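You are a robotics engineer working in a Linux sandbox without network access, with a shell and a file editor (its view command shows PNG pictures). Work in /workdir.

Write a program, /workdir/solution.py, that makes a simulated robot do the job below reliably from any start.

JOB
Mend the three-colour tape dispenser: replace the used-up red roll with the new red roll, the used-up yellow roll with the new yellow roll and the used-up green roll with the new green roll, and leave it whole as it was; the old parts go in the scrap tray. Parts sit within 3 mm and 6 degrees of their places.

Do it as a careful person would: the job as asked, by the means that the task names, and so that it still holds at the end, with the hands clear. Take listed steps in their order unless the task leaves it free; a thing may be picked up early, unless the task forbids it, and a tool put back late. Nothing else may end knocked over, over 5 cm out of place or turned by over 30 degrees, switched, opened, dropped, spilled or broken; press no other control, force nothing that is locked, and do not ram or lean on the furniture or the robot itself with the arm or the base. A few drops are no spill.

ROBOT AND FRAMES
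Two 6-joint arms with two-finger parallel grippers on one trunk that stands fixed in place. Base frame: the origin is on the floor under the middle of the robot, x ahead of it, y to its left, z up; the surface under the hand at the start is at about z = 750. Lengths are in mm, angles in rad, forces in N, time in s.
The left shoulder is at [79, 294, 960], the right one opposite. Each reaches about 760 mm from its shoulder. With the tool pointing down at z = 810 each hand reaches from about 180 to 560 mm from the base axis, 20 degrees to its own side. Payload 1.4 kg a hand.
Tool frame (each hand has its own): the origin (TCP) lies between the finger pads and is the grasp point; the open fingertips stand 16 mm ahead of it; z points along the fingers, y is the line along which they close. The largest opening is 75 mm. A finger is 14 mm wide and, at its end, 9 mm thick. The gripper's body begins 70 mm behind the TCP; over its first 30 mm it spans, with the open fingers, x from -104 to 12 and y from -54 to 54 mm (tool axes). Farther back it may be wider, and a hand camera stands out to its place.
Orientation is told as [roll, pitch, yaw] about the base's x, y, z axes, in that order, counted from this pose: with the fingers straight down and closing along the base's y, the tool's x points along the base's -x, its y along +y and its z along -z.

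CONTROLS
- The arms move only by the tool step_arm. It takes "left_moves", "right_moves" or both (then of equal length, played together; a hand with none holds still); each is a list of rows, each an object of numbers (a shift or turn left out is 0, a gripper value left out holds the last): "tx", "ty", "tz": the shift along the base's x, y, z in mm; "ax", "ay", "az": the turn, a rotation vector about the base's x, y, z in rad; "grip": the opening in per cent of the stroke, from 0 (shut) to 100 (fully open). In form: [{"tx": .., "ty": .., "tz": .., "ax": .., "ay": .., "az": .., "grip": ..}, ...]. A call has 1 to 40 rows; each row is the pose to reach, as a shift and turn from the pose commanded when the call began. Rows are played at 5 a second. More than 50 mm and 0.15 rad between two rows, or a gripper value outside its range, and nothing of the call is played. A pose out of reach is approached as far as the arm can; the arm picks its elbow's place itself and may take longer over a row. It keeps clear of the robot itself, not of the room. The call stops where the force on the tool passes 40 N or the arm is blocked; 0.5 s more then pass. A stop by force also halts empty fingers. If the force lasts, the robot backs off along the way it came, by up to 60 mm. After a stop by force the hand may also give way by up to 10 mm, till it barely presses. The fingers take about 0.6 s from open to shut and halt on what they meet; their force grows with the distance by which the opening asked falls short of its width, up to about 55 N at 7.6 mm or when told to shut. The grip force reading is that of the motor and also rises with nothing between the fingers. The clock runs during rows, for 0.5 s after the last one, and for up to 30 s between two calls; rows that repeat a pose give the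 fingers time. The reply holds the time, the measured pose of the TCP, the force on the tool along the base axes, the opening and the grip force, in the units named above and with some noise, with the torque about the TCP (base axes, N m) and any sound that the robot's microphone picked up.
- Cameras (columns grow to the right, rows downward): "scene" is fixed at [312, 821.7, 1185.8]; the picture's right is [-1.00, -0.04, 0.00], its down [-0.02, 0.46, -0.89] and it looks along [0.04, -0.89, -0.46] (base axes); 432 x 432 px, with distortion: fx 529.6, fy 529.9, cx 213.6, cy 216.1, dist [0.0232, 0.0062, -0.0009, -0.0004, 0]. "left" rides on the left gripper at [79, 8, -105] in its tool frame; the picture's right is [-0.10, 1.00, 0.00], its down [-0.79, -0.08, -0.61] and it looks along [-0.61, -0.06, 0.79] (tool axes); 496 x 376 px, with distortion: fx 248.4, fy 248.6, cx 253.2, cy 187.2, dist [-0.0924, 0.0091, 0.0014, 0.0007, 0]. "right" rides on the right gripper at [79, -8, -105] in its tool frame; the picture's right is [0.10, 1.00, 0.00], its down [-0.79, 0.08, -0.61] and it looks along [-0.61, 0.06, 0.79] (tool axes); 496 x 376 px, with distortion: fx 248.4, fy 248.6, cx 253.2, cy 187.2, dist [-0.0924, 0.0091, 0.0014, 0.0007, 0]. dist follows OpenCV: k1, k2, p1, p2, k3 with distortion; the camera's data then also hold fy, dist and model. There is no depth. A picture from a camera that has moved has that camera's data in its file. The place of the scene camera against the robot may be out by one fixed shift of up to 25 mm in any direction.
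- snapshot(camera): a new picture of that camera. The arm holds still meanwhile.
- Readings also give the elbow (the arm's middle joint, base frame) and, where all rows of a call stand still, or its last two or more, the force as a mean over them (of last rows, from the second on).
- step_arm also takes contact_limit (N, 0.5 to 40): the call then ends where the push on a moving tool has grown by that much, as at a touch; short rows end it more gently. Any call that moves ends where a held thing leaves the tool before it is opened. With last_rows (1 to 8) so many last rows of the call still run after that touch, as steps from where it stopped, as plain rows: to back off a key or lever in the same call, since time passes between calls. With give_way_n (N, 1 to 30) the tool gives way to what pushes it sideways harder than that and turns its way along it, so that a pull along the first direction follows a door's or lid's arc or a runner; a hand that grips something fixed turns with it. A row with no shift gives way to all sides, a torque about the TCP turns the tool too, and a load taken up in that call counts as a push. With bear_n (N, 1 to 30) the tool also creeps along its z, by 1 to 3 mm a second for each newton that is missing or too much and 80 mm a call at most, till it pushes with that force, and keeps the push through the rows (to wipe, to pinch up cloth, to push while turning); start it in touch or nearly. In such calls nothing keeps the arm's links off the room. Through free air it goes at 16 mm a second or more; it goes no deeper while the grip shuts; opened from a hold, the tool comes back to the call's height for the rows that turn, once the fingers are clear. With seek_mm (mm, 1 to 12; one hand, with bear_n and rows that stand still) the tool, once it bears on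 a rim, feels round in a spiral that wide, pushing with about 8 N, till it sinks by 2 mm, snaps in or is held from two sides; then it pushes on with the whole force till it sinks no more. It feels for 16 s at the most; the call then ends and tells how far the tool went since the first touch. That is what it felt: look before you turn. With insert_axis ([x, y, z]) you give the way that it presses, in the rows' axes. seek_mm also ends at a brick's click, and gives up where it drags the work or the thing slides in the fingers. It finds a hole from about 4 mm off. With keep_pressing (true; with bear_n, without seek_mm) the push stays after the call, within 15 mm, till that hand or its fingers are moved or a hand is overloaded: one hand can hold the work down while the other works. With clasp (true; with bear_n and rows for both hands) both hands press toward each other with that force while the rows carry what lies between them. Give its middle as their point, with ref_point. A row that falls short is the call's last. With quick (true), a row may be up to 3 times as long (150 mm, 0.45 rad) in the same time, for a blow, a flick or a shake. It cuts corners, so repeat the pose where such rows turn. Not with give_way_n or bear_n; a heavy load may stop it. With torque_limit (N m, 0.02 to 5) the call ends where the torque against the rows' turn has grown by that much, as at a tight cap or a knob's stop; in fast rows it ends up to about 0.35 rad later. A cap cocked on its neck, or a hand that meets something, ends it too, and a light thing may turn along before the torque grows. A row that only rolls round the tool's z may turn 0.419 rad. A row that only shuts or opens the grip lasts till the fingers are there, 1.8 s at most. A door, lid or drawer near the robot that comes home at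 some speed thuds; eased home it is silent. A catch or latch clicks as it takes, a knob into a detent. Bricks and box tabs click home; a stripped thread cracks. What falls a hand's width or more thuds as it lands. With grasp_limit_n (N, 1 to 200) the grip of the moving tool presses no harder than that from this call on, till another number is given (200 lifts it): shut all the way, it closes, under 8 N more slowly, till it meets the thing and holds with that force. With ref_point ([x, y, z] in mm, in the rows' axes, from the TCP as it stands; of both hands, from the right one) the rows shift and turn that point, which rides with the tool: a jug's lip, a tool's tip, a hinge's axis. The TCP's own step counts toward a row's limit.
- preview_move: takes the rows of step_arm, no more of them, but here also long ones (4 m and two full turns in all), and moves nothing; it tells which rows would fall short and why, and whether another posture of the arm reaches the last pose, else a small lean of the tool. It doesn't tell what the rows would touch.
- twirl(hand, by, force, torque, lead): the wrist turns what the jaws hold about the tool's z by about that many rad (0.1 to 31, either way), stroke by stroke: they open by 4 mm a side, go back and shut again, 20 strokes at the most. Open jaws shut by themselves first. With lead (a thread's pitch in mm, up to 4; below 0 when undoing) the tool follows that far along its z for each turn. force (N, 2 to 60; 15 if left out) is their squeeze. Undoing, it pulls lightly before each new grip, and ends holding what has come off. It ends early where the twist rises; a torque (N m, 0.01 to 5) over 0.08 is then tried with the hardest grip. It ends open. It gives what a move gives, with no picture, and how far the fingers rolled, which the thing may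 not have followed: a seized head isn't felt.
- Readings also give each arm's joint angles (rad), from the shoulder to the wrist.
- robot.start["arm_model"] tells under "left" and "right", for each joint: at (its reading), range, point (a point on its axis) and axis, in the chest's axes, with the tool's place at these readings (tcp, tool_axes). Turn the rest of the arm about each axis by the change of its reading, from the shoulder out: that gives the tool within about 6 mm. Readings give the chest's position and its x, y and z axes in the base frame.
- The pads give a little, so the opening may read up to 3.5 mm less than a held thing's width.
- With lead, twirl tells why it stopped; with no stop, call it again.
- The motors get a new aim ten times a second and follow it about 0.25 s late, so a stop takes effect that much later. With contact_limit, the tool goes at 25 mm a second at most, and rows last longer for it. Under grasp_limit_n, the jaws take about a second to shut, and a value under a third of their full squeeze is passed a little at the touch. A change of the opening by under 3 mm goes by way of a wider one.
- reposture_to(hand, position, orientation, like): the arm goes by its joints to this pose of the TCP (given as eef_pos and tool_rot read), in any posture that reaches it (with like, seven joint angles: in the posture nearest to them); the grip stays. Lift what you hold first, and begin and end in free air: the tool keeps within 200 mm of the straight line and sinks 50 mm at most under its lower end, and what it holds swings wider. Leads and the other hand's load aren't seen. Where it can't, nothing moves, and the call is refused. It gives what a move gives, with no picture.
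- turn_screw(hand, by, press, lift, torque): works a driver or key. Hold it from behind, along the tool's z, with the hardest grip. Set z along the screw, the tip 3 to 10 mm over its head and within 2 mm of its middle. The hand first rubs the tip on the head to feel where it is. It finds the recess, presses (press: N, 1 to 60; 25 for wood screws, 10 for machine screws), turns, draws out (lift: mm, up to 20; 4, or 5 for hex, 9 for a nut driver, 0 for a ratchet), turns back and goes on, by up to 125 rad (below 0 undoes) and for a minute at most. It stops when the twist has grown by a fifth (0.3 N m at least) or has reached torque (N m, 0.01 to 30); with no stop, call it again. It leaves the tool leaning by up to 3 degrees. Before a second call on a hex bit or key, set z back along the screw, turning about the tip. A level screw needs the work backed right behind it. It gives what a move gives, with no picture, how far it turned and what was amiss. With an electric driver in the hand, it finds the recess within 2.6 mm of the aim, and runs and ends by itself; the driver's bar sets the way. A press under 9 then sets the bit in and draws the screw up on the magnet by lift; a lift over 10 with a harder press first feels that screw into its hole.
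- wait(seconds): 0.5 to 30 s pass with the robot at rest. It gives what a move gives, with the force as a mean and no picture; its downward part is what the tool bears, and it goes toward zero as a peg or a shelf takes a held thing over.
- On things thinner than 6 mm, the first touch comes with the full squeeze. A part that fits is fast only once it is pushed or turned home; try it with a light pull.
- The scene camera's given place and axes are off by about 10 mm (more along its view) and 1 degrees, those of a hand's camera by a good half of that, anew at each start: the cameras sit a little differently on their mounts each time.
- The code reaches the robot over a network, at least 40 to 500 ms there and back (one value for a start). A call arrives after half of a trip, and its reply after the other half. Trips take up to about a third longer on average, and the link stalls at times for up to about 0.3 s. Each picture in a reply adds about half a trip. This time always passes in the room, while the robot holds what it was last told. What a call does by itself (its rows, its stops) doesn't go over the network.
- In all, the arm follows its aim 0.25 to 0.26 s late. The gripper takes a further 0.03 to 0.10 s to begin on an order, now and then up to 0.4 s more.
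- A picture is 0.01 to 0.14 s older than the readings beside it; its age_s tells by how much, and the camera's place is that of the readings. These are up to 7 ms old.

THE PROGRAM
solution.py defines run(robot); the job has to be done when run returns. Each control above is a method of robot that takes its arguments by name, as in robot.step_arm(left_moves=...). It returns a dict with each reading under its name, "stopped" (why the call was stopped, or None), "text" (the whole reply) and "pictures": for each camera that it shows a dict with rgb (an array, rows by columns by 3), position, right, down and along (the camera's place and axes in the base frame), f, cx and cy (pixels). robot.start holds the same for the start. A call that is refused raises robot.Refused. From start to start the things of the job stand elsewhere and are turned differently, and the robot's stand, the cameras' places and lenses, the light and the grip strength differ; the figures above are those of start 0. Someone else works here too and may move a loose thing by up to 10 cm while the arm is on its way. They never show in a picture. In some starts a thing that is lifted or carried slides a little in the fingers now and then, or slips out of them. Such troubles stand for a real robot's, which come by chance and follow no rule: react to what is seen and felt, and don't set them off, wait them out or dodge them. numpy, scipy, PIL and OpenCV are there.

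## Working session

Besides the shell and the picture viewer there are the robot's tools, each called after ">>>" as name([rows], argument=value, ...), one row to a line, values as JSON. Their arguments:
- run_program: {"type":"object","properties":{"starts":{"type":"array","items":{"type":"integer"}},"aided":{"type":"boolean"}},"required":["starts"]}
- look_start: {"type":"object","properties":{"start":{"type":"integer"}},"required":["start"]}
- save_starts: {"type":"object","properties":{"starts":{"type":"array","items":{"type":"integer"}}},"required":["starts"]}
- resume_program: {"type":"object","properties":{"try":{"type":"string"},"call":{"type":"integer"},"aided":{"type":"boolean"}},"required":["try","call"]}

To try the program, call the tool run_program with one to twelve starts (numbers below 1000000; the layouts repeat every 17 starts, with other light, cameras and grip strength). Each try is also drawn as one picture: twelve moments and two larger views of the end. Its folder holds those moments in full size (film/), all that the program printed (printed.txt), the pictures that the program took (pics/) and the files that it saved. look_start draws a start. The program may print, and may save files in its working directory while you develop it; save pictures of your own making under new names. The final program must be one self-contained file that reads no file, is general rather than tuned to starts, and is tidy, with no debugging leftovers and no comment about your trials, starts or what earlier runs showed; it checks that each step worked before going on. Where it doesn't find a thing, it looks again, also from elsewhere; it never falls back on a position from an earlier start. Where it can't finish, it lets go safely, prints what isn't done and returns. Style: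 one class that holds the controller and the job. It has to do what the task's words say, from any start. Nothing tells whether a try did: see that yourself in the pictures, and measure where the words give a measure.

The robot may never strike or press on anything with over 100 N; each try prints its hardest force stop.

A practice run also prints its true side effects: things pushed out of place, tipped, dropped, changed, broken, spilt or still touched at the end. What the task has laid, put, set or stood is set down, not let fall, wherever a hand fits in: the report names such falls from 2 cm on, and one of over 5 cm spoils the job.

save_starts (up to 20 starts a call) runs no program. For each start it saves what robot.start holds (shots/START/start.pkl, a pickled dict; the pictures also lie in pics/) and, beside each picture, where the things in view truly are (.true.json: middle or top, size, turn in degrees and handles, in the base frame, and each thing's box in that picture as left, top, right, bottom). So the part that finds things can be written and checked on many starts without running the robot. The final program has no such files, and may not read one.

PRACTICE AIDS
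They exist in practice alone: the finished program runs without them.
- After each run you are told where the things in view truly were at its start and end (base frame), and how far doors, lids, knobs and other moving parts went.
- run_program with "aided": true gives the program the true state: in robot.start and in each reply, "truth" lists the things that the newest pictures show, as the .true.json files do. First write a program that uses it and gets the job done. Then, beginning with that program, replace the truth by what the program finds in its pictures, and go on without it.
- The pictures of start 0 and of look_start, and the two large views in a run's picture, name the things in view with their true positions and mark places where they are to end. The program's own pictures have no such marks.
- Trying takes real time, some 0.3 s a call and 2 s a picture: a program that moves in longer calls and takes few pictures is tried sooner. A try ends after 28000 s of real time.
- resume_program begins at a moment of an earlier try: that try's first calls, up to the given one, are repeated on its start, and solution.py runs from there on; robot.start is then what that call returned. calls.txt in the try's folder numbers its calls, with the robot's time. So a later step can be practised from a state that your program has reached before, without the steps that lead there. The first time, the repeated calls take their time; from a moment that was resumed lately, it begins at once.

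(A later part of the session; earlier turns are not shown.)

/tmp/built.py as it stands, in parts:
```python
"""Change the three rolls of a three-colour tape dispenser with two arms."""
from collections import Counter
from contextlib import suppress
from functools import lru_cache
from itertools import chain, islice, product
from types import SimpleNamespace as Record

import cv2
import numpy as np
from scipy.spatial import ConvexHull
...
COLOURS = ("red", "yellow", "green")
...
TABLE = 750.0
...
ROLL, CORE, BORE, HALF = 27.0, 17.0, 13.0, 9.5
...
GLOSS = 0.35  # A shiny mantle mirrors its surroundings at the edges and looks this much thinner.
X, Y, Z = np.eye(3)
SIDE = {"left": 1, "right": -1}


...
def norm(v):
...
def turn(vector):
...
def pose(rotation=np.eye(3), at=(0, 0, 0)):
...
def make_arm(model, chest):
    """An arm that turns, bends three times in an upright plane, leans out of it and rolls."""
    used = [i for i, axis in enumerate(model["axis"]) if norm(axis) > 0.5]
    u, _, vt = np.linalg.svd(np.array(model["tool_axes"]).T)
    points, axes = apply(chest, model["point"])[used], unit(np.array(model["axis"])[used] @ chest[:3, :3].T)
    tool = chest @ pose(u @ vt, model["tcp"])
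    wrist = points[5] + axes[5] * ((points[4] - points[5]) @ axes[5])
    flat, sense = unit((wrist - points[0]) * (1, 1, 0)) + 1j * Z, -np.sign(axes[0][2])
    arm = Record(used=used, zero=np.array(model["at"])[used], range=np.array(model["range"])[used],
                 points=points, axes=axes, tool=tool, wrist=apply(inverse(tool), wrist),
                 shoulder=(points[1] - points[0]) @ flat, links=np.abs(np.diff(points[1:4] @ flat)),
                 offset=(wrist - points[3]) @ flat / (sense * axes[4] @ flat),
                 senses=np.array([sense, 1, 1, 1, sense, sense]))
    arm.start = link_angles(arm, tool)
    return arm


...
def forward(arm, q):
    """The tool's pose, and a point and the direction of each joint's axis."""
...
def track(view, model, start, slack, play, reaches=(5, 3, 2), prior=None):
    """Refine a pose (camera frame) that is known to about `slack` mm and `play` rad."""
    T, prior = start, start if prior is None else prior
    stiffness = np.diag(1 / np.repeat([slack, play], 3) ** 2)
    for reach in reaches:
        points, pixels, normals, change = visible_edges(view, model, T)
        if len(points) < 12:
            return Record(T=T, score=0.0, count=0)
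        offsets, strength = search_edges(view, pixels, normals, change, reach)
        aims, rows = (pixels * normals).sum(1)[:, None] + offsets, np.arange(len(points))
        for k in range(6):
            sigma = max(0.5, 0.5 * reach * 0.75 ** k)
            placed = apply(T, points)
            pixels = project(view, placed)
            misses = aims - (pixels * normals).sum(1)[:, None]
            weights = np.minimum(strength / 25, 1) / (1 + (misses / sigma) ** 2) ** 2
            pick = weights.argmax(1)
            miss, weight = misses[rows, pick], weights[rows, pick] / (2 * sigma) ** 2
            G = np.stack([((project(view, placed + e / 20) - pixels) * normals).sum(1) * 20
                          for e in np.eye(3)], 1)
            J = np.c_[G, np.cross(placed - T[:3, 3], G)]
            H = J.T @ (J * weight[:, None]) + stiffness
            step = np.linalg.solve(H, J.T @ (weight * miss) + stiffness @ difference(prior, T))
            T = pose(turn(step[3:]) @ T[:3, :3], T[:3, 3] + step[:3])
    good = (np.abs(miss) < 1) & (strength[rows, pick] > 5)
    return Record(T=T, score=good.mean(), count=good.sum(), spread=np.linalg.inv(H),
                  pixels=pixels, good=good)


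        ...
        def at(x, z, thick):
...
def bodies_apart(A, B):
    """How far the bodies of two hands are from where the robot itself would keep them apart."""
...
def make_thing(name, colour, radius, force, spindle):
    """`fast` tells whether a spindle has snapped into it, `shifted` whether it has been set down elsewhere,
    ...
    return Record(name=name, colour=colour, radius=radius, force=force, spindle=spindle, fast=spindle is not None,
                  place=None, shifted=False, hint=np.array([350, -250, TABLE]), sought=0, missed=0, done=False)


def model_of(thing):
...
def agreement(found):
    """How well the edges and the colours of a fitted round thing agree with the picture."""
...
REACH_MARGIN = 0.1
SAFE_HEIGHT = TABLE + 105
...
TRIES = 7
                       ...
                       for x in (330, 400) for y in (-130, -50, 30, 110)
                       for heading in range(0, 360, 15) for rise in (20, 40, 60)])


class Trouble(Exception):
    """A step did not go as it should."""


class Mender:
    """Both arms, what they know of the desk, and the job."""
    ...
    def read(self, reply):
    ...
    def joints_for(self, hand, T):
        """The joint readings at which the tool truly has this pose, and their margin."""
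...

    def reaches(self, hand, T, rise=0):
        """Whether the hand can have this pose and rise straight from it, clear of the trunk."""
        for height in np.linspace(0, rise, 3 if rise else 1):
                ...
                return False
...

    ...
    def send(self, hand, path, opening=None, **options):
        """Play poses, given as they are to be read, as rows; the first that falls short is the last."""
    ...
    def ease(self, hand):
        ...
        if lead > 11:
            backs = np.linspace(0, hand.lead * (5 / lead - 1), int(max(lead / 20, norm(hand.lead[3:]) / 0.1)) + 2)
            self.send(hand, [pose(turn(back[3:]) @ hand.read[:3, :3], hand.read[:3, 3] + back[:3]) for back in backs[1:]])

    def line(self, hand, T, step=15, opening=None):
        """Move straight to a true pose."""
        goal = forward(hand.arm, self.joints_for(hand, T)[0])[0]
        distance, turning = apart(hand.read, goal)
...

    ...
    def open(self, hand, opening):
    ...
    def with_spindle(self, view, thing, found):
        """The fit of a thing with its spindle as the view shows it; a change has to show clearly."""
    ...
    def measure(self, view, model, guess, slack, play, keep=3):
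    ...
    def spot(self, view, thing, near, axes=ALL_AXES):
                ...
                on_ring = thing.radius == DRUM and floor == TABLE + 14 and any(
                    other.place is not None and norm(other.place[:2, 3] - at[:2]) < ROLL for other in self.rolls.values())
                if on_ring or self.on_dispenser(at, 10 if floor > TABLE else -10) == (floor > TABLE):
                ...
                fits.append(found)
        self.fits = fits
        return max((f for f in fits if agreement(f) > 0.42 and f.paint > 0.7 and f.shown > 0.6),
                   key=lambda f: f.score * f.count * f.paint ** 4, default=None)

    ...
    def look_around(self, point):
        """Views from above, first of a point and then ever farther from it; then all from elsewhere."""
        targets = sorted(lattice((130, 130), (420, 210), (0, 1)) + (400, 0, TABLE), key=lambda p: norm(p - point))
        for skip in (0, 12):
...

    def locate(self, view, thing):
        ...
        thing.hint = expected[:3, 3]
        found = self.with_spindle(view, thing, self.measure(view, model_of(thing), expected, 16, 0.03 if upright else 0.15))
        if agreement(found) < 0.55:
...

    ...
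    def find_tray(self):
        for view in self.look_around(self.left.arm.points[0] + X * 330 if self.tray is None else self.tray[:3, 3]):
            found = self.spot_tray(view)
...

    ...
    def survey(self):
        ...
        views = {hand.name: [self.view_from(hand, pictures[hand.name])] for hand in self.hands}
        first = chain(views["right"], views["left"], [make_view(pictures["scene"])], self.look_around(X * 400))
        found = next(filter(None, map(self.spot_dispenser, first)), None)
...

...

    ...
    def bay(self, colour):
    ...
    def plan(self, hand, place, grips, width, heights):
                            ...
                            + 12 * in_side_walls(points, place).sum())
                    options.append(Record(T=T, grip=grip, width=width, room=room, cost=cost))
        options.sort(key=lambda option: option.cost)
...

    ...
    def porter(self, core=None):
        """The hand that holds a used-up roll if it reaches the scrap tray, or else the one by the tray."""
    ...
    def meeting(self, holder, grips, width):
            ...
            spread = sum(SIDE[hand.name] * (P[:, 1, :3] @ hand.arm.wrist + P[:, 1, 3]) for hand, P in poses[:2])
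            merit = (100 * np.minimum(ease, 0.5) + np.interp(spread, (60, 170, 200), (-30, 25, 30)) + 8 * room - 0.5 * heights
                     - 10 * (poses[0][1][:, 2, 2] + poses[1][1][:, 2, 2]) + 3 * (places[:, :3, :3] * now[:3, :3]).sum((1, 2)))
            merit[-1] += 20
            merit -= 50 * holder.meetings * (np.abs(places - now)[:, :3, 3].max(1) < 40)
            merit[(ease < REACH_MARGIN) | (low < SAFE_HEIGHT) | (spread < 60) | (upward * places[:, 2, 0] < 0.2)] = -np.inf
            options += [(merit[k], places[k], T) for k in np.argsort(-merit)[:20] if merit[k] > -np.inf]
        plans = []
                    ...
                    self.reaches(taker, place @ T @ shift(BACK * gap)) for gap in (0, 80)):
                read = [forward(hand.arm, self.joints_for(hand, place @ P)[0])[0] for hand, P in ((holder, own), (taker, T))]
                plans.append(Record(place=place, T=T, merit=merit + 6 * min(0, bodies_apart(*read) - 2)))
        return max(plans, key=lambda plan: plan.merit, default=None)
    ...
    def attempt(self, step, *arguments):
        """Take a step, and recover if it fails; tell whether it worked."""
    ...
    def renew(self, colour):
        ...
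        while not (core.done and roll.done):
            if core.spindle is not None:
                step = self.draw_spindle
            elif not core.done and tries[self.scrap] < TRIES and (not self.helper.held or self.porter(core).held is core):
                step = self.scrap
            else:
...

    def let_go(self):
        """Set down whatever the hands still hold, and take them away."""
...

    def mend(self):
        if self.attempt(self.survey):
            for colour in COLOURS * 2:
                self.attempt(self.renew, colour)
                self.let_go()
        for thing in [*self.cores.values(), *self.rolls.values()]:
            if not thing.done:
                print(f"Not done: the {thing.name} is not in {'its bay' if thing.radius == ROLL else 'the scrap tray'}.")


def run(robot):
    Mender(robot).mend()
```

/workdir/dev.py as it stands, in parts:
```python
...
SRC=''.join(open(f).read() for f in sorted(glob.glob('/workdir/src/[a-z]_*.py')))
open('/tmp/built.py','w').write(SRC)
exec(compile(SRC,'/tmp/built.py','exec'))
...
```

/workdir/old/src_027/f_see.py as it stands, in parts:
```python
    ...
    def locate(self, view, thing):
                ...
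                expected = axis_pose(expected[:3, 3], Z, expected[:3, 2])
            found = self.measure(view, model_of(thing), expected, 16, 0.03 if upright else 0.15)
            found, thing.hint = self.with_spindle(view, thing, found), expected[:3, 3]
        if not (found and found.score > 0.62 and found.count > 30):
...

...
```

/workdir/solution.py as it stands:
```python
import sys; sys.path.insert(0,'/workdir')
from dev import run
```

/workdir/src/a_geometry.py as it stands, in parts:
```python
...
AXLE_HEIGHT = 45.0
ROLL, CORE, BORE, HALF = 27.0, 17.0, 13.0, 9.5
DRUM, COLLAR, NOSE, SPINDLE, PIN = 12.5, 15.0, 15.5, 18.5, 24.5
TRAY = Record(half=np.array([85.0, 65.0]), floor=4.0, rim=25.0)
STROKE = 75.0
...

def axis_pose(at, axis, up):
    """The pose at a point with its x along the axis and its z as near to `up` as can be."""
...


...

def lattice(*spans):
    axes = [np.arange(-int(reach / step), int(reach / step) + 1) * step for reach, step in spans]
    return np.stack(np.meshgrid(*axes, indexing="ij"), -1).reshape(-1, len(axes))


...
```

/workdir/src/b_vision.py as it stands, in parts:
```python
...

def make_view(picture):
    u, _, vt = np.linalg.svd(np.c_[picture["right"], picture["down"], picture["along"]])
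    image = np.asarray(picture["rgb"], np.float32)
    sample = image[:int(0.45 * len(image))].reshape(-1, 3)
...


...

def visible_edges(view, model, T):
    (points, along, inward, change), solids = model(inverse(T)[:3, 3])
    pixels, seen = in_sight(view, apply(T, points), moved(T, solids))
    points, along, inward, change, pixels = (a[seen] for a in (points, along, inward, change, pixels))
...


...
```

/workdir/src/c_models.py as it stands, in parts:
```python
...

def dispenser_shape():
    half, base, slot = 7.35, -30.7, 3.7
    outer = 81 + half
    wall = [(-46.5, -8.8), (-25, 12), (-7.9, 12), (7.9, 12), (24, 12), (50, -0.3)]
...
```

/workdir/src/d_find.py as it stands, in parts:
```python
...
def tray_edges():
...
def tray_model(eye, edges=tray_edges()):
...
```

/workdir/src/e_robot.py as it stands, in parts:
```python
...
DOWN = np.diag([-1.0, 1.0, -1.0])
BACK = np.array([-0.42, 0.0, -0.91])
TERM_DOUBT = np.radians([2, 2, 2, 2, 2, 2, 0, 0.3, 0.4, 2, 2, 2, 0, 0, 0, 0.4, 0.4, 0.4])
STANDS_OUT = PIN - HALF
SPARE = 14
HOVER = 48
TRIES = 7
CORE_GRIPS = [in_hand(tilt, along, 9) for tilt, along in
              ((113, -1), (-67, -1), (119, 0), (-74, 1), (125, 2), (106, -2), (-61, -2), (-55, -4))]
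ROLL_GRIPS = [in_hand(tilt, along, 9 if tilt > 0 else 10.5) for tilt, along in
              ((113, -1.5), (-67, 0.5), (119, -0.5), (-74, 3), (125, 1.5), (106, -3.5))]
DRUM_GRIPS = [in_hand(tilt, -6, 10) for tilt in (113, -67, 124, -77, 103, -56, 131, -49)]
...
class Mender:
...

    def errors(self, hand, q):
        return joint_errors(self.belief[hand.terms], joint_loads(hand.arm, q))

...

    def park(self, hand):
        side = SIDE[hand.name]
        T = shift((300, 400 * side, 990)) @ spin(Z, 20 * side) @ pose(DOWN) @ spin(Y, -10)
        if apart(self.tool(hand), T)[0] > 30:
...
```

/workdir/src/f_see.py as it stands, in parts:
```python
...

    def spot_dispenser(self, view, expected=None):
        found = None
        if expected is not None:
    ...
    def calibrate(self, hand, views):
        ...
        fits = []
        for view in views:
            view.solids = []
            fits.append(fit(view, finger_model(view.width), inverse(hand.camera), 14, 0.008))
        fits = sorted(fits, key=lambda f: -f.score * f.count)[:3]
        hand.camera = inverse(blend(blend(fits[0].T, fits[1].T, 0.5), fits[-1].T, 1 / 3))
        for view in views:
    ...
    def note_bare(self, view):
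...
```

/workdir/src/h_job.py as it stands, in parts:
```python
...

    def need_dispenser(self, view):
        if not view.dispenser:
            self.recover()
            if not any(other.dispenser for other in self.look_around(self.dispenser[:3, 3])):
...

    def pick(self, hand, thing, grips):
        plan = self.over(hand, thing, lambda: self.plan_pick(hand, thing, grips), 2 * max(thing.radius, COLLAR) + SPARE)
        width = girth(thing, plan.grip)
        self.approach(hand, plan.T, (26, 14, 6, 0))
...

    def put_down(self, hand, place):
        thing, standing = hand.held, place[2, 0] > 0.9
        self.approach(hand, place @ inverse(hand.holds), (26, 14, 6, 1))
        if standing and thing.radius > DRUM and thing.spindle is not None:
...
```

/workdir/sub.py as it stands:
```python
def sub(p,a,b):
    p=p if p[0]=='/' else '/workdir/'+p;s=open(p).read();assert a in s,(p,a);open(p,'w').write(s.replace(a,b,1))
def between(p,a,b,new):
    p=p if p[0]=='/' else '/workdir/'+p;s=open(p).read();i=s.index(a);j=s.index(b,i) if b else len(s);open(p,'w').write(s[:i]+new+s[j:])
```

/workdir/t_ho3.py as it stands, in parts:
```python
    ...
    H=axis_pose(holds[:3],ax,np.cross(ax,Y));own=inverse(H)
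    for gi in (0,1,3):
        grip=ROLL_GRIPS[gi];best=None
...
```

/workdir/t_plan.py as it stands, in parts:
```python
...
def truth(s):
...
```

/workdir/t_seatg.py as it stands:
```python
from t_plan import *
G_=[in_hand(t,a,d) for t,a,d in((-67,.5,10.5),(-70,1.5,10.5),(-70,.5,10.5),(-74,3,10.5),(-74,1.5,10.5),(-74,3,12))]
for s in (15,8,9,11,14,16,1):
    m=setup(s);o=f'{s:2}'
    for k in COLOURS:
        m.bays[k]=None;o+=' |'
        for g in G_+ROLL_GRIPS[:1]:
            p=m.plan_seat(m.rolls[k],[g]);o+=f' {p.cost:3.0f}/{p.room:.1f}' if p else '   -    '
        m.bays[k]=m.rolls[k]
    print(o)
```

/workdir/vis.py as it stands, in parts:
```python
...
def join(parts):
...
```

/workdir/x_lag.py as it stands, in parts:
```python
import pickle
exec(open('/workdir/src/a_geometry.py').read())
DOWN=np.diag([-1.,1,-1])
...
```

```bash
cd /workdir && python3 - <<'E'
from sub import *
sub('src/e_robot.py','((113, -1.5), (-67, 0.5), (119, -0.5), (-74, 3), (125, 1.5), (106, -3.5))]','((113, -1.5), (-71, 2), (119, -0.5), (-74, 3), (125, 1.5), (-67, 0.5), (106, -3.5))]')
E
sed -i 's/for gi in (0,1,3)/for gi in (1,3)/' t_ho3.py; python3 t_ho3.py | cut -c1-70; sed -i 's/G_=.*/G_=[in_hand(t,a,d) for t,a,d in((-67,.5,10.5),(-71,2,10.5),(-74,3,10.5))]/; s/for s in (15.*/for s in range(17):/' t_seatg.py; python3 t_seatg.py | cut -c1-130
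```

```text
[-1.9, 0, 11.1, 22] 1 room 4.1 shut 4.1 y.y 0.26 grad [-0.6 -0.2 -0.5]
[-1.9, 0, 11.1, 22] 3 room 6.1 shut 6.1 y.y 0.17 grad [-0.5  0.2  0. ]
[-0.8, 0, 9.8, 23] 1 room 3.6 shut 3.6 y.y 0.34 grad [-0.4 -0.6  0.2] 
[-0.8, 0, 9.8, 23] 3 room 4.9 shut 4.9 y.y 0.26 grad [-0.5 -0.3 -0.7] 
[-3.5, 0, 10.3, 21] 1 room 3.4 shut 3.4 y.y 0.26 grad [-0.5 -0.4 -0.1]
[-3.5, 0, 10.3, 21] 3 room 5.3 shut 5.3 y.y 0.17 grad [-0.2 -0.5  0.2]
[-1.5, 0, 10.6, 22] 1 room 4.0 shut 4.0 y.y 0.26 grad [-0.6 -0.3 -0.5]
[-1.5, 0, 10.6, 22] 3 room 5.7 shut 5.7 y.y 0.17 grad [-0.5  0.5  0. ]
[1, 0, 9.5, 26] 1 room 4.0 shut 4.0 y.y 0.34 grad [-0.2 -0.8  0. ] -0.
[1, 0, 9.5, 26] 3 room 4.9 shut 4.9 y.y 0.26 grad [-0.3 -0.6 -0.1] -0.
[0, 0, 12, 15] 1 room 5.9 shut 5.9 y.y 0.34 grad [-0.2 -0.7 -0.2] -0.2
[0, 0, 12, 15] 3 room 5.9 shut 5.9 y.y 0.34 grad [-0.  -0.8  0.2] -0.1
 0 |   -       -       -      18/5.5 |  82/6.6  66/5.7  60/5.5  20/5.5 |  44/6.6  36/5.7  30/5.5  22/5.5
 1 |   8/6.6   8/5.7   8/5.5   -     |   7/6.6   7/5.7   7/5.5   -     |  21/6.6  41/5.2  57/5.5   -    
 2 |   2/6.6   2/5.7   2/5.5   -     |   2/6.6   2/5.7   2/5.5   -     |   1/6.6   1/5.7   1/5.5   -    
 3 |  17/6.6  17/5.7  16/5.5   -     |  15/6.6  14/5.7  14/5.5   -     |  13/6.6  13/5.7  12/5.5   -    
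 4 |  14/6.6  14/5.7  14/5.5   -     |  13/6.6  13/5.7  13/5.5   -     |  16/6.6  25/5.2  34/5.5   -    
 5 |   -       -       -      15/5.5 |   -       -       -      17/5.5 | 115/4.6  82/6.0  68/5.5  19/5.5
 6 |   7/6.6   7/5.7   7/5.5   -     |   6/6.6   6/5.7   6/5.5   -     |   5/6.6   5/5.7  13/5.5   -    
 7 |   -       -      69/5.5  19/5.5 |  53/6.6  46/5.7  41/5.5  21/5.5 |  26/6.6  26/5.7  26/5.5  23/5.5
 8 |  12/6.6  12/5.7  12/5.5   -     |  11/6.6  11/5.7  10/5.5   -     |   9/6.6   9/5.7  15/5.5   -    
 9 |  17/6.6  17/5.7  17/5.5   -     |  15/6.6  15/5.7  15/5.5   -     |  14/6.6  15/5.7  24/5.5   -    
10 |  43/6.6  41/5.2  51/5.5   -     |  75/4.6  85/4.9 175/3.8   -     | 204/1.0 220/1.0 300/1.0   -    
11 |  17/6.6  17/5.7  17/5.5   -     |  15/6.6  15/5.7  19/5.5   -     |  31/6.6  34/5.2  40/5.5   -    
12 |  26/6.6  25/5.7  25/5.5  24/5.5 |  23/6.6  23/5.7  22/5.5  29/5.5 |  21/6.6  20/5.7  20/5.5  97/5.8
13 |  25/6.6  24/5.7  24/5.5  24/5.5 |  23/6.6  22/5.7  22/5.5  31/5.5 |  21/6.6  21/5.7  20/5.5  67/5.0
14 |   6/6.6   6/5.7   6/5.5   -     |  13/6.6  34/5.7  53/5.5   -     | 137/3.6 258/1.0   -       -    
15 |  16/6.6  15/5.7  21/5.5   -     |  33/6.6  35/5.2  40/5.5   -     |  61/4.6  59/4.9  93/5.5   -    
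16 |  19/6.6  19/5.7  19/5.5   -     |  17/6.6  17/5.7  16/5.5   -     |  15/6.6  15/5.7  15/5.5   -    
```

```bash
cd /workdir && cat src/d_find.py; cat src/[a-z]_*.py > /tmp/all.py; awk 'length>120{print FILENAME":"FNR": "length}' src/*.py; python3 - <<'E'
import ast,re,collections
s=open('/tmp/all.py').read();t=ast.parse(s)
names=collections.Counter(re.findall(r'[A-Za-z_]\w*',s))
print('once:',[n for n in {x.name for x in ast.walk(t) if isinstance(x,ast.FunctionDef)}|{x.id for x in ast.walk(t) if isinstance(x,ast.Name) and isinstance(x.ctx,ast.Store)}|{x.attr for x in ast.walk(t) if isinstance(x,ast.Attribute) and isinstance(x.ctx,ast.Store)}|{k.arg for x in ast.walk(t) if isinstance(x,ast.Call) and getattr(x.func,'id','')=='Record' for k in x.keywords} if names[n]<2])
load={x.attr for x in ast.walk(t) if isinstance(x,ast.Attribute) and isinstance(x.ctx,ast.Load)}
print('attrs never read:',({x.attr for x in ast.walk(t) if isinstance(x,ast.Attribute) and isinstance(x.ctx,ast.Store)}|{k.arg for x in ast.walk(t) if isinstance(x,ast.Call) and getattr(x.func,'id','')=='Record' for k in x.keywords})-load)
for f in ast.walk(t):
    if isinstance(f,ast.FunctionDef):
        st={x.id for x in ast.walk(f) if isinstance(x,ast.Name) and isinstance(x.ctx,ast.Store)}|{a.arg for a in f.args.args};ld={x.id for x in ast.walk(f) if isinstance(x,ast.Name) and isinstance(x.ctx,ast.Load)}
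        if st-ld-{'_','self'}: print(f.name,st-ld-{'_','self'})
E
```

```text
# ------------------------------------------------------------------- finding things by colour

PALE = 0.65


def tape_mask(view, colour, strength=1.0):
    """Which pixels have one of the tapes' colours, at least this strong; a sheen makes it paler."""
    if not view.tapes:
        image = cv2.GaussianBlur(view.image, (0, 0), 0.8)
        level = image.mean(2)
        plain = (image.max(2) - image.min(2) < 0.3 * level) & (level > 60)
        if plain.any():
            image = image / unit(np.median(image[plain], 0))
        hue, saturation, value = cv2.split(cv2.cvtColor(np.float32(image / 441), cv2.COLOR_RGB2HSV))
        for name, middle, spread, least in zip(COLOURS, (0, 46, 135), (16, 12, 28), (0.42, 0.55, 0.38)):
            view.tapes[name] = (abs((hue - middle + 180) % 360 - 180) < spread) * (value > 0.1) * saturation / least
    return view.tapes[colour] > strength


def colour_blobs(view, colour):
    """The middles and areas of the patches of one of the tapes' colours."""
    _, _, stats, middles = cv2.connectedComponentsWithStats(np.uint8(tape_mask(view, colour)))
    return [(middle, stat[4]) for middle, stat in zip(middles[1:], stats[1:]) if stat[4] >= 10]


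def on_desk(point):
    return 120 < point[0] < 760 and abs(point[1]) < 620


def dispenser_guesses(view):
    """Poses of the dispenser that rows of red, yellow and green patches suggest."""
    guesses = []
    for _, ahead, height in (*LABELS, (0, 0, 10)):
        spots = {}
        for colour in COLOURS:
            pixels = [middle for middle, _ in colour_blobs(view, colour)]
            places = on_level(view, pixels, TABLE + AXLE_HEIGHT + height) if pixels else []
            spots[colour] = [p for p in places if on_desk(p)]
        for red in spots["red"]:
            for green in spots["green"]:
                middle = (red + green) / 2
                if abs(norm(red - green) - 108) < 22 and any(norm(p - middle) < 12 for p in spots["yellow"]):
                    guess = axis_pose(middle, red - green, Z) @ shift((0, -ahead, -height))
                    if all(apart(guess, other)[0] > 10 for other in guesses):
                        guesses.append(guess)
    return guesses


def patches(view, thing):
    """Places, just above the desk, of patches that have the colour and about the size of a thing."""
    if thing.radius == DRUM:
        grey, seen = top_view(view, CELLS, TABLE + DRUM, np.log(view.image.mean(2) + 15))
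        grey = np.where(seen, grey, np.log(135))
        contrast = cv2.GaussianBlur(grey, (0, 0), 6) - cv2.GaussianBlur(grey, (0, 0), 2)
        peaks = (contrast == cv2.dilate(contrast, np.ones((7, 7)))) & (contrast > 0.15) & seen
        return [np.r_[cell, TABLE + DRUM] for cell in CELLS[peaks] if on_desk(cell) and cell[0] < FARTHEST]
    places, (least, most) = [], (300, 5500) if thing.radius == ROLL else (25, 500)
    for middle, area in colour_blobs(view, thing.colour):
        place = on_level(view, middle, TABLE + DRUM)[0]
        if on_desk(place) and least < area * (norm(place - view.camera[:3, 3]) / view.focal[0]) ** 2 < most:
            places.append(place)
    return places


def paint_match(view, colour, parts, T):
    """The share of a round thing's visible surface that looks like the material it should be,
    and the share of it that is visible."""
    rays = T[:3, 3] + lattice((42, 2), (42, 2), (0, 1))
    shares = np.array([entry(rays, planes) for planes in moved(T, [cylinder(*part[:3]) for part in parts])])
    hit = np.isfinite(shares.min(0))
    pixels, seen = in_sight(view, rays[hit] * shares.min(0)[hit, None])
    at = tuple(np.rint(pixels[seen]).astype(int).T[::-1])
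    material = np.array([part[3] for part in parts])[shares.argmin(0)[hit][seen]]
    tape, grey = cv2.dilate(np.uint8(tape_mask(view, colour, PALE)), np.ones((3, 3)))[at] > 0, view.image[at].mean(1)
    ring = view.image[at][(material == "tape") | (material == "card")]
    level = np.percentile(ring.max(1), 70) if len(ring) > 10 else 120
    shade = np.select([material == "black", material == "card"],
                      [grey < max(0.58 * level, 45), grey > min(0.42 * level, 50)], True)
    agrees = np.where(material == "tape", tape, shade & ~tape_mask(view, colour)[at])
    return agrees.sum() / (len(agrees) + 5), seen.sum() / (len(seen) + 1)


def agreement(found):
    """How well the edges and the colours of a fitted round thing agree with the picture."""
    return found.score * found.paint ** 2 * min(1, found.count / 40)


def at_rest(eye, place, floor):
    """The pose of a bare spindle put right by the floor it lies on; it is too small to tell its distance."""
    at, axis, parts = place[:3, 3], place[:3, 0], parts_of(DRUM, 0)
    rise = min((0.1, -0.92, -1), key=lambda rise: abs(np.arcsin(rise) - np.arcsin(axis[2])))
    if abs(rise - axis[2]) < 0.35:
        axis = unit(axis * (1, 1, 0)) * np.sqrt(1 - rise ** 2) + Z * rise
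    height = floor + resting_height(parts[:2] if rise == -1 else parts, axis)
    if abs(height - at[2]) > 11:
        return place
    return axis_pose(eye + (at - eye) * (height - eye[2]) / (at[2] - eye[2]), axis, place[:3, 2])


def top_view(view, cells, height, image):
    """An image of the view sampled at the cells of a level plane, and which cells it shows."""
    points = np.c_[cells.reshape(-1, 2), np.full(cells[..., 0].size, height)]
    pixels, seen = in_sight(view, apply(inverse(view.camera), points))
    pixels = pixels.reshape(cells.shape).astype(np.float32)
    return cv2.remap(image, pixels, None, cv2.INTER_LINEAR), seen.reshape(cells.shape[:2])


def tray_edges():
    items = []
    for k in (0, 1):
        for side in (-1, 1):
            out, along = side * np.eye(3)[k], np.eye(3)[1 - k] * (TRAY.half[1 - k] - 14)
            for height in (2, TRAY.rim - 1):
                middle = out * TRAY.half[k] + Z * height
                items.append((middle - along, middle + along, -out, DARK))
    return lines(items, 5.0)


def tray_model(eye, edges=tray_edges()):
    points, _, inward, _ = edges
    near_side = ((points - eye) * inward).sum(1) > 0
    outline = near_side == (points[:, 2] < TRAY.rim / 2)
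    return tuple(a[outline] for a in edges), []


CELL = 4.0
FARTHEST = 630.0  # No hand could work in a tray, or take a spindle, farther ahead.
CELLS = np.stack(np.meshgrid(np.arange(100, 780, CELL), np.arange(-640, 640, CELL), indexing="ij"), -1)


def tray_guesses(view):
    """Poses at which a dark patch of the scrap tray's size lies in lighter surroundings."""
    grey, seen = top_view(view, CELLS, TABLE + TRAY.rim / 2, view.image.mean(2))
    if seen.sum() < 1500:
        return []
    dark = np.where(seen, np.where(grey < 0.55 * np.percentile(grey[seen], 70), 1, -1), 0).astype(np.float32)
    offsets, found = lattice((140, CELL), (140, CELL)), []
    for degrees in range(0, 180, 10):
        local = offsets @ spin(Z, degrees)[:2, :2]
        beyond = (np.abs(local) - TRAY.half).max(1).reshape(71, 71)
        inner, outer = beyond < -6, (beyond > 14) & (beyond < 34)
        inside = cv2.filter2D(dark, -1, inner / np.float32(inner.sum()), borderType=cv2.BORDER_CONSTANT)
        around = cv2.filter2D(dark, -1, outer / np.float32(outer.sum()), borderType=cv2.BORDER_CONSTANT)
        match = (np.minimum(inside, -1.5 * around) + 0.3 * (inside - around)) * (CELLS[..., 0] < FARTHEST)
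        cell = np.unravel_index(match.argmax(), match.shape)
        found.append((match[cell], shift((*CELLS[cell], TABLE)) @ spin(Z, degrees)))
    return [T for match, T in sorted(found, key=lambda f: -f[0])[:3] if match > 0.6]


def desk_view(view, image):
    """An image of the view sampled at the desk's cells, and which of them it shows steeply enough."""
    (cells, seen), eye = top_view(view, CELLS, TABLE, image), view.camera[:3, 3]
    return cells, seen & cells_near(eye, 1.6 * (eye[2] - TABLE))


def sharp_cells(view):
    """Which cells of the desk a view shows, and on which it shows an edge that is no soft shadow."""
    fine, coarse = (cv2.GaussianBlur(view.image.mean(2), (0, 0), sigma) for sigma in (1, 2))
    sharpness, seen = desk_view(view, cv2.dilate(np.abs(fine - coarse) / (coarse + 20), np.ones((5, 5))))
    return cv2.erode(np.uint8(seen), np.ones((3, 3))) > 0, sharpness > 0.02


def bridged(cells):
    """Marked cells with the gaps in straight rows of them filled."""
    ends = [np.rint(7 * spin(Z, degrees)[:2, 0]).astype(int) for degrees in range(0, 180, 10)]
    rulers = [cv2.line(np.zeros((15, 15), np.uint8), (7 - end).tolist(), (7 + end).tolist(), 1) for end in ends]
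    return np.any([cv2.morphologyEx(np.uint8(cells), cv2.MORPH_CLOSE, ruler) for ruler in rulers], 0)


def bare_cells(view):
    """Which cells of the desk a view shows, and which of them look like its bare top."""
    soft = cv2.GaussianBlur(view.image, (0, 0), 1.3)
    slope = np.hypot(cv2.Sobel(soft, -1, 1, 0), cv2.Sobel(soft, -1, 0, 1)).max(2) / (8 * soft.mean(2) + 80)
    colour, seen = desk_view(view, soft)
    smooth = seen & (desk_view(view, slope)[0] < 0.018)
    sample = colour[smooth & (CELLS[..., 0] > 280) & (colour.mean(2) > 60)]
    if len(sample) < 200:
        return seen & False, seen & False
    ratio = colour / np.median(sample, 0)
    level = ratio.mean(2)
    return seen, smooth & (np.ptp(ratio, axis=2) < 0.16 * level) & (level > 0.62) & (level < 1.3)


def cells_near(point, radius):
    return np.linalg.norm(CELLS - point[:2], axis=2) < radius


def cell_of(points):
    index = np.rint((np.asarray(points)[..., :2] - CELLS[0, 0]) / CELL).astype(int)
    return tuple(np.moveaxis(np.clip(index, 0, np.array(CELLS.shape[:2]) - 1), -1, 0))

src/e_robot.py:128: 122
src/f_see.py:131: 122
src/f_see.py:204: 124
src/g_plan.py:198: 126
src/g_plan.py:199: 126
src/g_plan.py:202: 123
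src/g_plan.py:208: 125
src/h_job.py:340: 122
src/h_job.py:363: 121
once: ['__init__']
attrs never read: {'fits', 'used', 'room', 'pixels', 'good'}
dispenser_model {'_eye'}
```

```bash
cd /workdir && grep -h "tray False" runs/029_*/log.txt runs/03[01]_*/log.txt | wc -l; grep -l "tray False" runs/029_*/log.txt runs/03[01]_*/log.txt; grep -E "^\[[0-9]+ t[0-9]+\] (red|yellow|green) False" runs/029_*/log.txt runs/03[01]_*/log.txt | cut -c1-90; cp -r src old/src_031; python3 - <<'E'
from sub import *
import re
a,b,c,d,e,f,g,h=['src/'+n for n in('a_geometry.py','b_vision.py','c_models.py','d_find.py','e_robot.py','f_see.py','g_plan.py','h_job.py')]
sub(a,'"""Change the three rolls of a three-colour tape dispenser with two arms."""','''"""Change the three rolls of a three-colour tape dispenser with two arms.

For each colour, one hand (the keeper) lifts the used-up roll out of its bay and the other (the helper)
draws the spindle from it. The core goes into the scrap tray. The helper threads the spindle into the
new roll, passes the roll to the keeper and pushes the spindle home; the keeper lowers it into the bay.

Things are found by their colours and measured by fitting the edges of their shapes in the pictures of
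the hands' cameras. Every sight of the dispenser also corrects the arms' own readings.
"""''')
sub(a,'''    arm = Record(used=used, zero=''','''    arm = Record(zero=''')
sub(b,'''    return Record(T=T, score=good.mean(), count=good.sum(), spread=np.linalg.inv(H),
                  pixels=pixels, good=good)''','''    return Record(T=T, score=good.mean(), count=good.sum(), spread=np.linalg.inv(H))''')
sub(f,'        self.fits = fits\n','')
sub(g,'width=width, room=room, cost=cost','width=width, cost=cost')
sub(e,'''class Trouble(Exception):
    """A step did not go as it should."""


''','')
sub(e,'''for rise in (20, 40, 60)])
''','''for rise in (20, 40, 60)])
Trouble = RuntimeError  # Raised where a step did not go as it should.
''')
sub(e,'''            backs = np.linspace(0, hand.lead * (5 / lead - 1), int(max(lead / 20, norm(hand.lead[3:]) / 0.1)) + 2)
            self.send(hand, [pose(turn(back[3:]) @ hand.read[:3, :3], hand.read[:3, 3] + back[:3]) for back in backs[1:]])''',
'''            count = int(max(lead / 20, norm(hand.lead[3:]) / 0.1)) + 2
            backs = np.linspace(0, hand.lead * (5 / lead - 1), count)[1:]
            self.send(hand, [pose(turn(back[3:]) @ hand.read[:3, :3], hand.read[:3, 3] + back[:3]) for back in backs])''')
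sub(f,'''                    other.place is not None and norm(other.place[:2, 3] - at[:2]) < ROLL for other in self.rolls.values())''',
'''                    roll.place is not None and norm(roll.place[:2, 3] - at[:2]) < ROLL for roll in self.rolls.values())''')
sub(f,'''        found = self.with_spindle(view, thing, self.measure(view, model_of(thing), expected, 16, 0.03 if upright else 0.15))''',
'''        found = self.measure(view, model_of(thing), expected, 16, 0.03 if upright else 0.15)
        found = self.with_spindle(view, thing, found)''')
sub(g,'''            merit = (100 * np.minimum(ease, 0.5) + np.interp(spread, (60, 170, 200), (-30, 25, 30)) + 8 * room - 0.5 * heights
                     - 10 * (poses[0][1][:, 2, 2] + poses[1][1][:, 2, 2]) + 3 * (places[:, :3, :3] * now[:3, :3]).sum((1, 2)))
''','''            merit = (100 * np.minimum(ease, 0.5) + np.interp(spread, (60, 170, 200), (-30, 25, 30))
                     + 8 * room - 0.5 * heights - 10 * sum(P[:, 2, 2] for _, P in poses[:2])
                     + 3 * (places[:, :3, :3] * now[:3, :3]).sum((1, 2)))
''')
sub(g,'''            merit[(ease < REACH_MARGIN) | (low < SAFE_HEIGHT) | (spread < 60) | (upward * places[:, 2, 0] < 0.2)] = -np.inf
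''','''            tips_out = upward * places[:, 2, 0] < 0.2
            merit[(ease < REACH_MARGIN) | (low < SAFE_HEIGHT) | (spread < 60) | tips_out] = -np.inf
''')
sub(g,'''                read = [forward(hand.arm, self.joints_for(hand, place @ P)[0])[0] for hand, P in ((holder, own), (taker, T))]
                plans.append(Record(place=place, T=T, merit=merit + 6 * min(0, bodies_apart(*read) - 2)))''',
'''                gap = bodies_apart(self.as_read(holder, place @ own), self.as_read(taker, place @ T))
                plans.append(Record(place=place, T=T, merit=merit + 6 * min(0, gap - 2)))''')
sub(e,'''    def reaches(self''','''    def as_read(self, hand, T):
        """The pose that the readings give when the tool truly has this one."""
        return forward(hand.arm, self.joints_for(hand, T)[0])[0]

    def reaches(self''')
sub(e,'goal = forward(hand.arm, self.joints_for(hand, T)[0])[0]','goal = self.as_read(hand, T)')
sub(h,'''            if core.spindle is not None:
                step = self.draw_spindle
            elif not core.done and tries[self.scrap] < TRIES and (not self.helper.held or self.porter(core).held is core):
                step = self.scrap''','''            to_scrap = not core.done and tries[self.scrap] < TRIES
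            if core.spindle is not None:
                step = self.draw_spindle
            elif to_scrap and (not self.helper.held or self.porter(core).held is core):
                step = self.scrap''')
between(h,'    def mend(self):','\n\ndef run(','''    def mend(self):
        """Do the job, with a second round for whatever the first left undone."""
        if self.attempt(self.survey) or self.attempt(self.survey):
            for colour in COLOURS * 2:
                self.attempt(self.renew, colour)
                self.let_go()
        undone = [f"the {core.name} is not in the scrap tray" for core in self.cores.values() if not core.done]
        undone += [f"the {roll.name} is not in its bay" for roll in self.rolls.values() if not roll.done]
        print(f"Not done: {'; '.join(undone)}." if undone else "The dispenser is mended.")
''')
# where to begin looking: the middle of the desk
sub(a,'X, Y, Z = np.eye(3)\n','X, Y, Z = np.eye(3)\nMIDDLE = X * 400 + Z * TABLE  # Of the part of the desk that both arms reach.\n')
sub(c,'hint=np.array([350, -250, TABLE])','hint=MIDDLE')
sub(f,'(0, 1)) + (400, 0, TABLE), key','(0, 1)) + MIDDLE, key')
sub(f,'self.look_around(X * 400))','self.look_around(MIDDLE))')
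sub(f,'self.look_around(self.left.arm.points[0] + X * 330 if self.tray is None else self.tray[:3, 3])','self.look_around(self.tray_hint if self.tray is None else self.tray[:3, 3])')
# dev hooks
sub('dev.py',"open('/tmp/built.py','w')","""for a,b in(('spread=np.linalg.inv(H))','spread=np.linalg.inv(H),pixels=pixels,good=good)'),('        return max((f for f in fits if agreement(f) > 0.42','        self.fits = fits; return max((f for f in fits if agreement(f) > 0.42'),('Record(zero=','Record(used=used, zero='),('width=width, cost=cost','width=width, room=room, cost=cost')):
    assert a in SRC,a;SRC=SRC.replace(a,b)
open('/tmp/built.py','w')""")
E
python3 - <<'E'
import sys;sys.path.insert(0,'/workdir')
from t_plan import truth
for s in range(17):
    T=truth(s);print(s,*[[int(x) for x in T[n]['centre'][:2]] for n in('used-up yellow roll','scrap tray','supply tray')],end=' ; ')
E
```

```text
1
runs/031_start129/log.txt
runs/029_start102/log.txt:[22 t51] yellow False [ 265. -298.  759.]
runs/029_start108/log.txt:[24 t57] red False [ 186. -455.  759.]
0 [384, 72] [471, 338] [471, -228] ; 1 [349, -92] [422, 154] [349, -346] ; 2 [362, 128] [486, 330] [395, -140] ; 3 [336, 82] [401, 344] [395, -190] ; 4 [457, 35] [367, 261] [395, -240] ; 5 [384, 128] [356, 364] [407, -135] ; 6 [344, -54] [355, 173] [295, -340] ; 7 [453, 92] [497, 326] [445, -90] ; 8 [391, -13] [381, 207] [395, -290] ; 9 [474, 88] [459, 300] [495, -240] ; 10 [382, -173] [245, 114] [295, -340] ; 11 [498, 85] [444, 344] [477, -232] ; 12 [314, 35] [415, 280] [307, -263] ; 13 [393, -23] [388, 237] [395, -290] ; 14 [482, -24] [411, 190] [418, -297] ; 15 [360, -124] [413, 132] [395, -340] ; 16 [348, 42] [300, 262] [345, -240] ; 
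```

```bash
cd /workdir && python3 - <<'E'
from sub import *
a,b,c,d,e,f,g,h=['src/'+n for n in('a_geometry.py','b_vision.py','c_models.py','d_find.py','e_robot.py','f_see.py','g_plan.py','h_job.py')]
sub(f,'self.tray_hint','MIDDLE')
sub(f,'''        for view in views:
            self.note_bare(view)
''','''        for view in views:
            self.note_bare(view)
        if self.tray is None:
            self.attempt(self.find_tray)
''')
# comments and docstrings
sub(a,'''ROLL, CORE, BORE, HALF = 27.0, 17.0, 13.0, 9.5
DRUM, COLLAR, NOSE, SPINDLE, PIN = 12.5, 15.0, 15.5, 18.5, 24.5
''','''ROLL, CORE, BORE, DRUM, COLLAR = 27.0, 17.0, 13.0, 12.5, 15.0  # Radii; a spindle is a drum with a collar.
HALF, NOSE, SPINDLE, PIN = 9.5, 15.5, 18.5, 24.5  # From the middle to a roll's face, the nose, collar and pins' ends.
''')
sub(a,'def lattice(*spans):\n','def lattice(*spans):\n    """The points of a grid round the origin, given a reach and a step for each axis."""\n')
sub(a,'def axis_pose(','def axis_pose(')
sub(b,'def make_view(picture):\n','def make_view(picture):\n    """A picture at a standard brightness, with its camera."""\n')
sub(b,'def visible_edges(view, model, T):\n','def visible_edges(view, model, T):\n    """The points of a model\'s edges that can be seen, with their pixels, normals and changes of colour."""\n')
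sub(c,'def dispenser_shape():\n','def dispenser_shape():\n    """The edges and the solids of the dispenser: four slotted walls, the labelled front and the base."""\n')
sub(d,'\nPALE = 0.65\n','''
PALE = 0.65
CELL = 4.0
CELLS = np.stack(np.meshgrid(np.arange(100, 780, CELL), np.arange(-640, 640, CELL), indexing="ij"), -1)
FARTHEST = 630.0  # No hand could work in a tray, or take a spindle, farther ahead.
''')
between(d,'''CELL = 4.0
FARTHEST = 630.0  # No hand''','def tray_guesses','')
sub(d,'def tray_model(eye, edges=tray_edges()):\n','def tray_model(eye, edges=tray_edges()):\n    """The outline of the scrap tray: the foot of its near walls and the rim of its far ones."""\n')
sub(e,'''BACK = np.array([-0.42, 0.0, -0.91])
''','''BACK = np.array([-0.42, 0.0, -0.91])  # The way, in the tool's frame, in which a hand leaves the other.
''')
sub(e,'''SPARE = 14
''','''SPARE = 14  # How much wider than a thing the fingers open.
''')
sub(e,'''CORE_GRIPS = [''','''# Grips, the best first. Those from the side are the ones that fit between the dispenser's walls.
CORE_GRIPS = [''')
sub(e,'    def errors(self, hand, q):\n','    def errors(self, hand, q):\n')
sub(e,'    def park(self, hand):\n','    def park(self, hand):\n        """Take a hand out of the other\'s way, high up on its own side."""\n')
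sub(f,'    def spot_dispenser(self, view, expected=None):\n','    def spot_dispenser(self, view, expected=None):\n')
sub(h,'    def pick(self, hand, thing, grips):\n','    def pick(self, hand, thing, grips):\n        """Take up a resting thing with one of these grips, and see how it lies in the hand."""\n')
sub(h,'    def put_down(self, hand, place):\n','    def put_down(self, hand, place):\n        """Lower what a hand holds onto a place and let go; a loose spindle rises as its pin meets the desk."""\n')
sub(h,'    def need_dispenser(self, view):\n','    def need_dispenser(self, view):\n        """Go on only if the view shows the dispenser; else look for it."""\n')
E
cat src/[a-z]_*.py > /tmp/all.py; awk 'length>120{print FILENAME":"FNR": "length}' src/*.py; python3 -c "import ast;ast.parse(open('/tmp/all.py').read())"; grep -n "^class\|CELL = \|FARTHEST =" /tmp/all.py; cat -s /tmp/all.py | wc -l; python3 - <<'E'
import re
L=open('/tmp/all.py').read().split('\n')
for i,l in enumerate(L):
    if l.startswith(('def ','class ','@')) and not L[i-1].startswith('@') and (L[i-1] or L[i-2]): print('blank',i+1,l[:50])
    if l.startswith('# ---') and (L[i-1] or L[i-2]): print('head',i+1,repr(L[i-2][:20]),repr(L[i-1][:20]))
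    if l.startswith('    # ---') and L[i-1]: print('mhead',i+1)
    if l!=l.rstrip(): print('trail',i+1)
E
timeout 500 python3 mock.py 3 | head -20 | cut -c1-150
```

```text
600:CELL = 4.0
602:FARTHEST = 630.0  # No hand could work in a tray, or take a spindle, farther ahead.
819:class Mender:
1863
blank 40 def unit(v):
blank 153 def make_arm(model, chest):
blank 371 def lines(items, step, trim=1.0):
head 597 '    return grip[2, 0' ''
mhead 1040
mhead 1580
the dispenser was not where it had been
the dispenser is nowhere to be seen
the dispenser is nowhere to be seen
the dispenser is nowhere to be seen
the dispenser is nowhere to be seen
the dispenser is nowhere to be seen
True
[401 t0]   settle left 0 calls err [ 0. -0.  0.] 0.0deg True
[403 t0]   settle left 0 calls err [-0.  0. -0.] 0.0deg True
[405 t0]   settle left 0 calls err [ 0. -0.  0.] 0.0deg True
[407 t0]   settle left 0 calls err [-0.  0. -0.] 0.0deg True
[409 t0]   settle left 0 calls err [-0. -0.  0.] 0.0deg True
[411 t0]   settle left 0 calls err [ 0.  0. -0.] 0.0deg True
[413 t0]   settle left 0 calls err [-0.  0. -0.] 0.0deg True
[415 t0]   settle left 0 calls err [ 0. -0.  0.] 0.0deg True
[417 t0]   settle left 0 calls err [-0.  0.  0.] 0.0deg True
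[419 t0]   settle left 0 calls err [ 0.  0. -0.] 0.0deg True
[420 t0]   settle right 0 calls err [ 0. -0. -0.] 0.0deg True
[422 t0]   settle right 0 calls err [-0.  0. -0.] 0.0deg True
[424 t0]   settle right 0 calls err [-0.  0.  0.] 0.0deg True
```

```bash
cd /workdir && for f in f_see g_plan h_job; do head -1 src/$f.py | grep -q '^$' || sed -i '1i\\' src/$f.py; done; sed -i '1i\\' src/d_find.py; cat src/[a-z]_*.py > /tmp/all.py; python3 - <<'E'
L=open('/tmp/all.py').read().split('\n')
for i,l in enumerate(L):
    if l.startswith('# ---') and (L[i-1] or L[i-2] or not L[i-3]): print('head',i+1,repr(L[i-2][:20]),repr(L[i-1][:20]))
    if l.startswith('    # ---') and (L[i-1] or not L[i-2]): print('mhead',i+1)
print(len(L))
E
grep -n "#" /tmp/all.py | grep -v "# ---" | cut -c1-130; cp /tmp/all.py solution.py
```

```text
mhead 1371
1956
21:# Lengths are in mm. Poses are 4 x 4 matrices. Rolls, cores and spindles have their axis along
22:# their own x, which points from the spindle's nose to its collar. The dispenser's frame has its
23:# origin in the middle spindle, x along the spindles, y toward the cutters and z up.
28:ROLL, CORE, BORE, DRUM, COLLAR = 27.0, 17.0, 13.0, 12.5, 15.0  # Radii; a spindle is a drum with a collar.
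29:HALF, NOSE, SPINDLE, PIN = 9.5, 15.5, 18.5, 24.5  # From the middle to a roll's face, the nose, collar and pins' ends.
32:GLOSS = 0.35  # A shiny mantle mirrors its surroundings at the edges and looks this much thinner.
34:MIDDLE = X * 400 + Z * TABLE  # Of the part of the desk that both arms reach.
225:# A model maps the eye's place (in the model's frame) to its edges and its solids. Edges are four
226:# arrays: points, directions, the way to the edge's inner side, and the change of colour that is
227:# expected on going there (zero for any).
603:FARTHEST = 630.0  # No hand could work in a tray, or take a spindle, farther ahead.
794:BACK = np.array([-0.42, 0.0, -0.91])  # The way, in the tool's frame, in which a hand leaves the other.
797:SPARE = 14  # How much wider than a thing the fingers open.
800:# Grips, the best first. Those from the side are the ones that fit between the dispenser's walls.
817:Trouble = RuntimeError  # Raised where a step did not go as it should.
831:        # The keeper works at the bay; the helper draws, threads and pushes the spindle.
836:        # The joint errors of both arms and the dispenser's x, y and heading, with their covariance.
845:        # By the desk's cells: how surely bare it is, where close views show edges, where fingers met something.
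1683:                # Where little of the thing shows, its distance is no surer than the arms' readings are.
1866:        # The spindle enters midway between the walls, and then leans its collar toward one of them.
```

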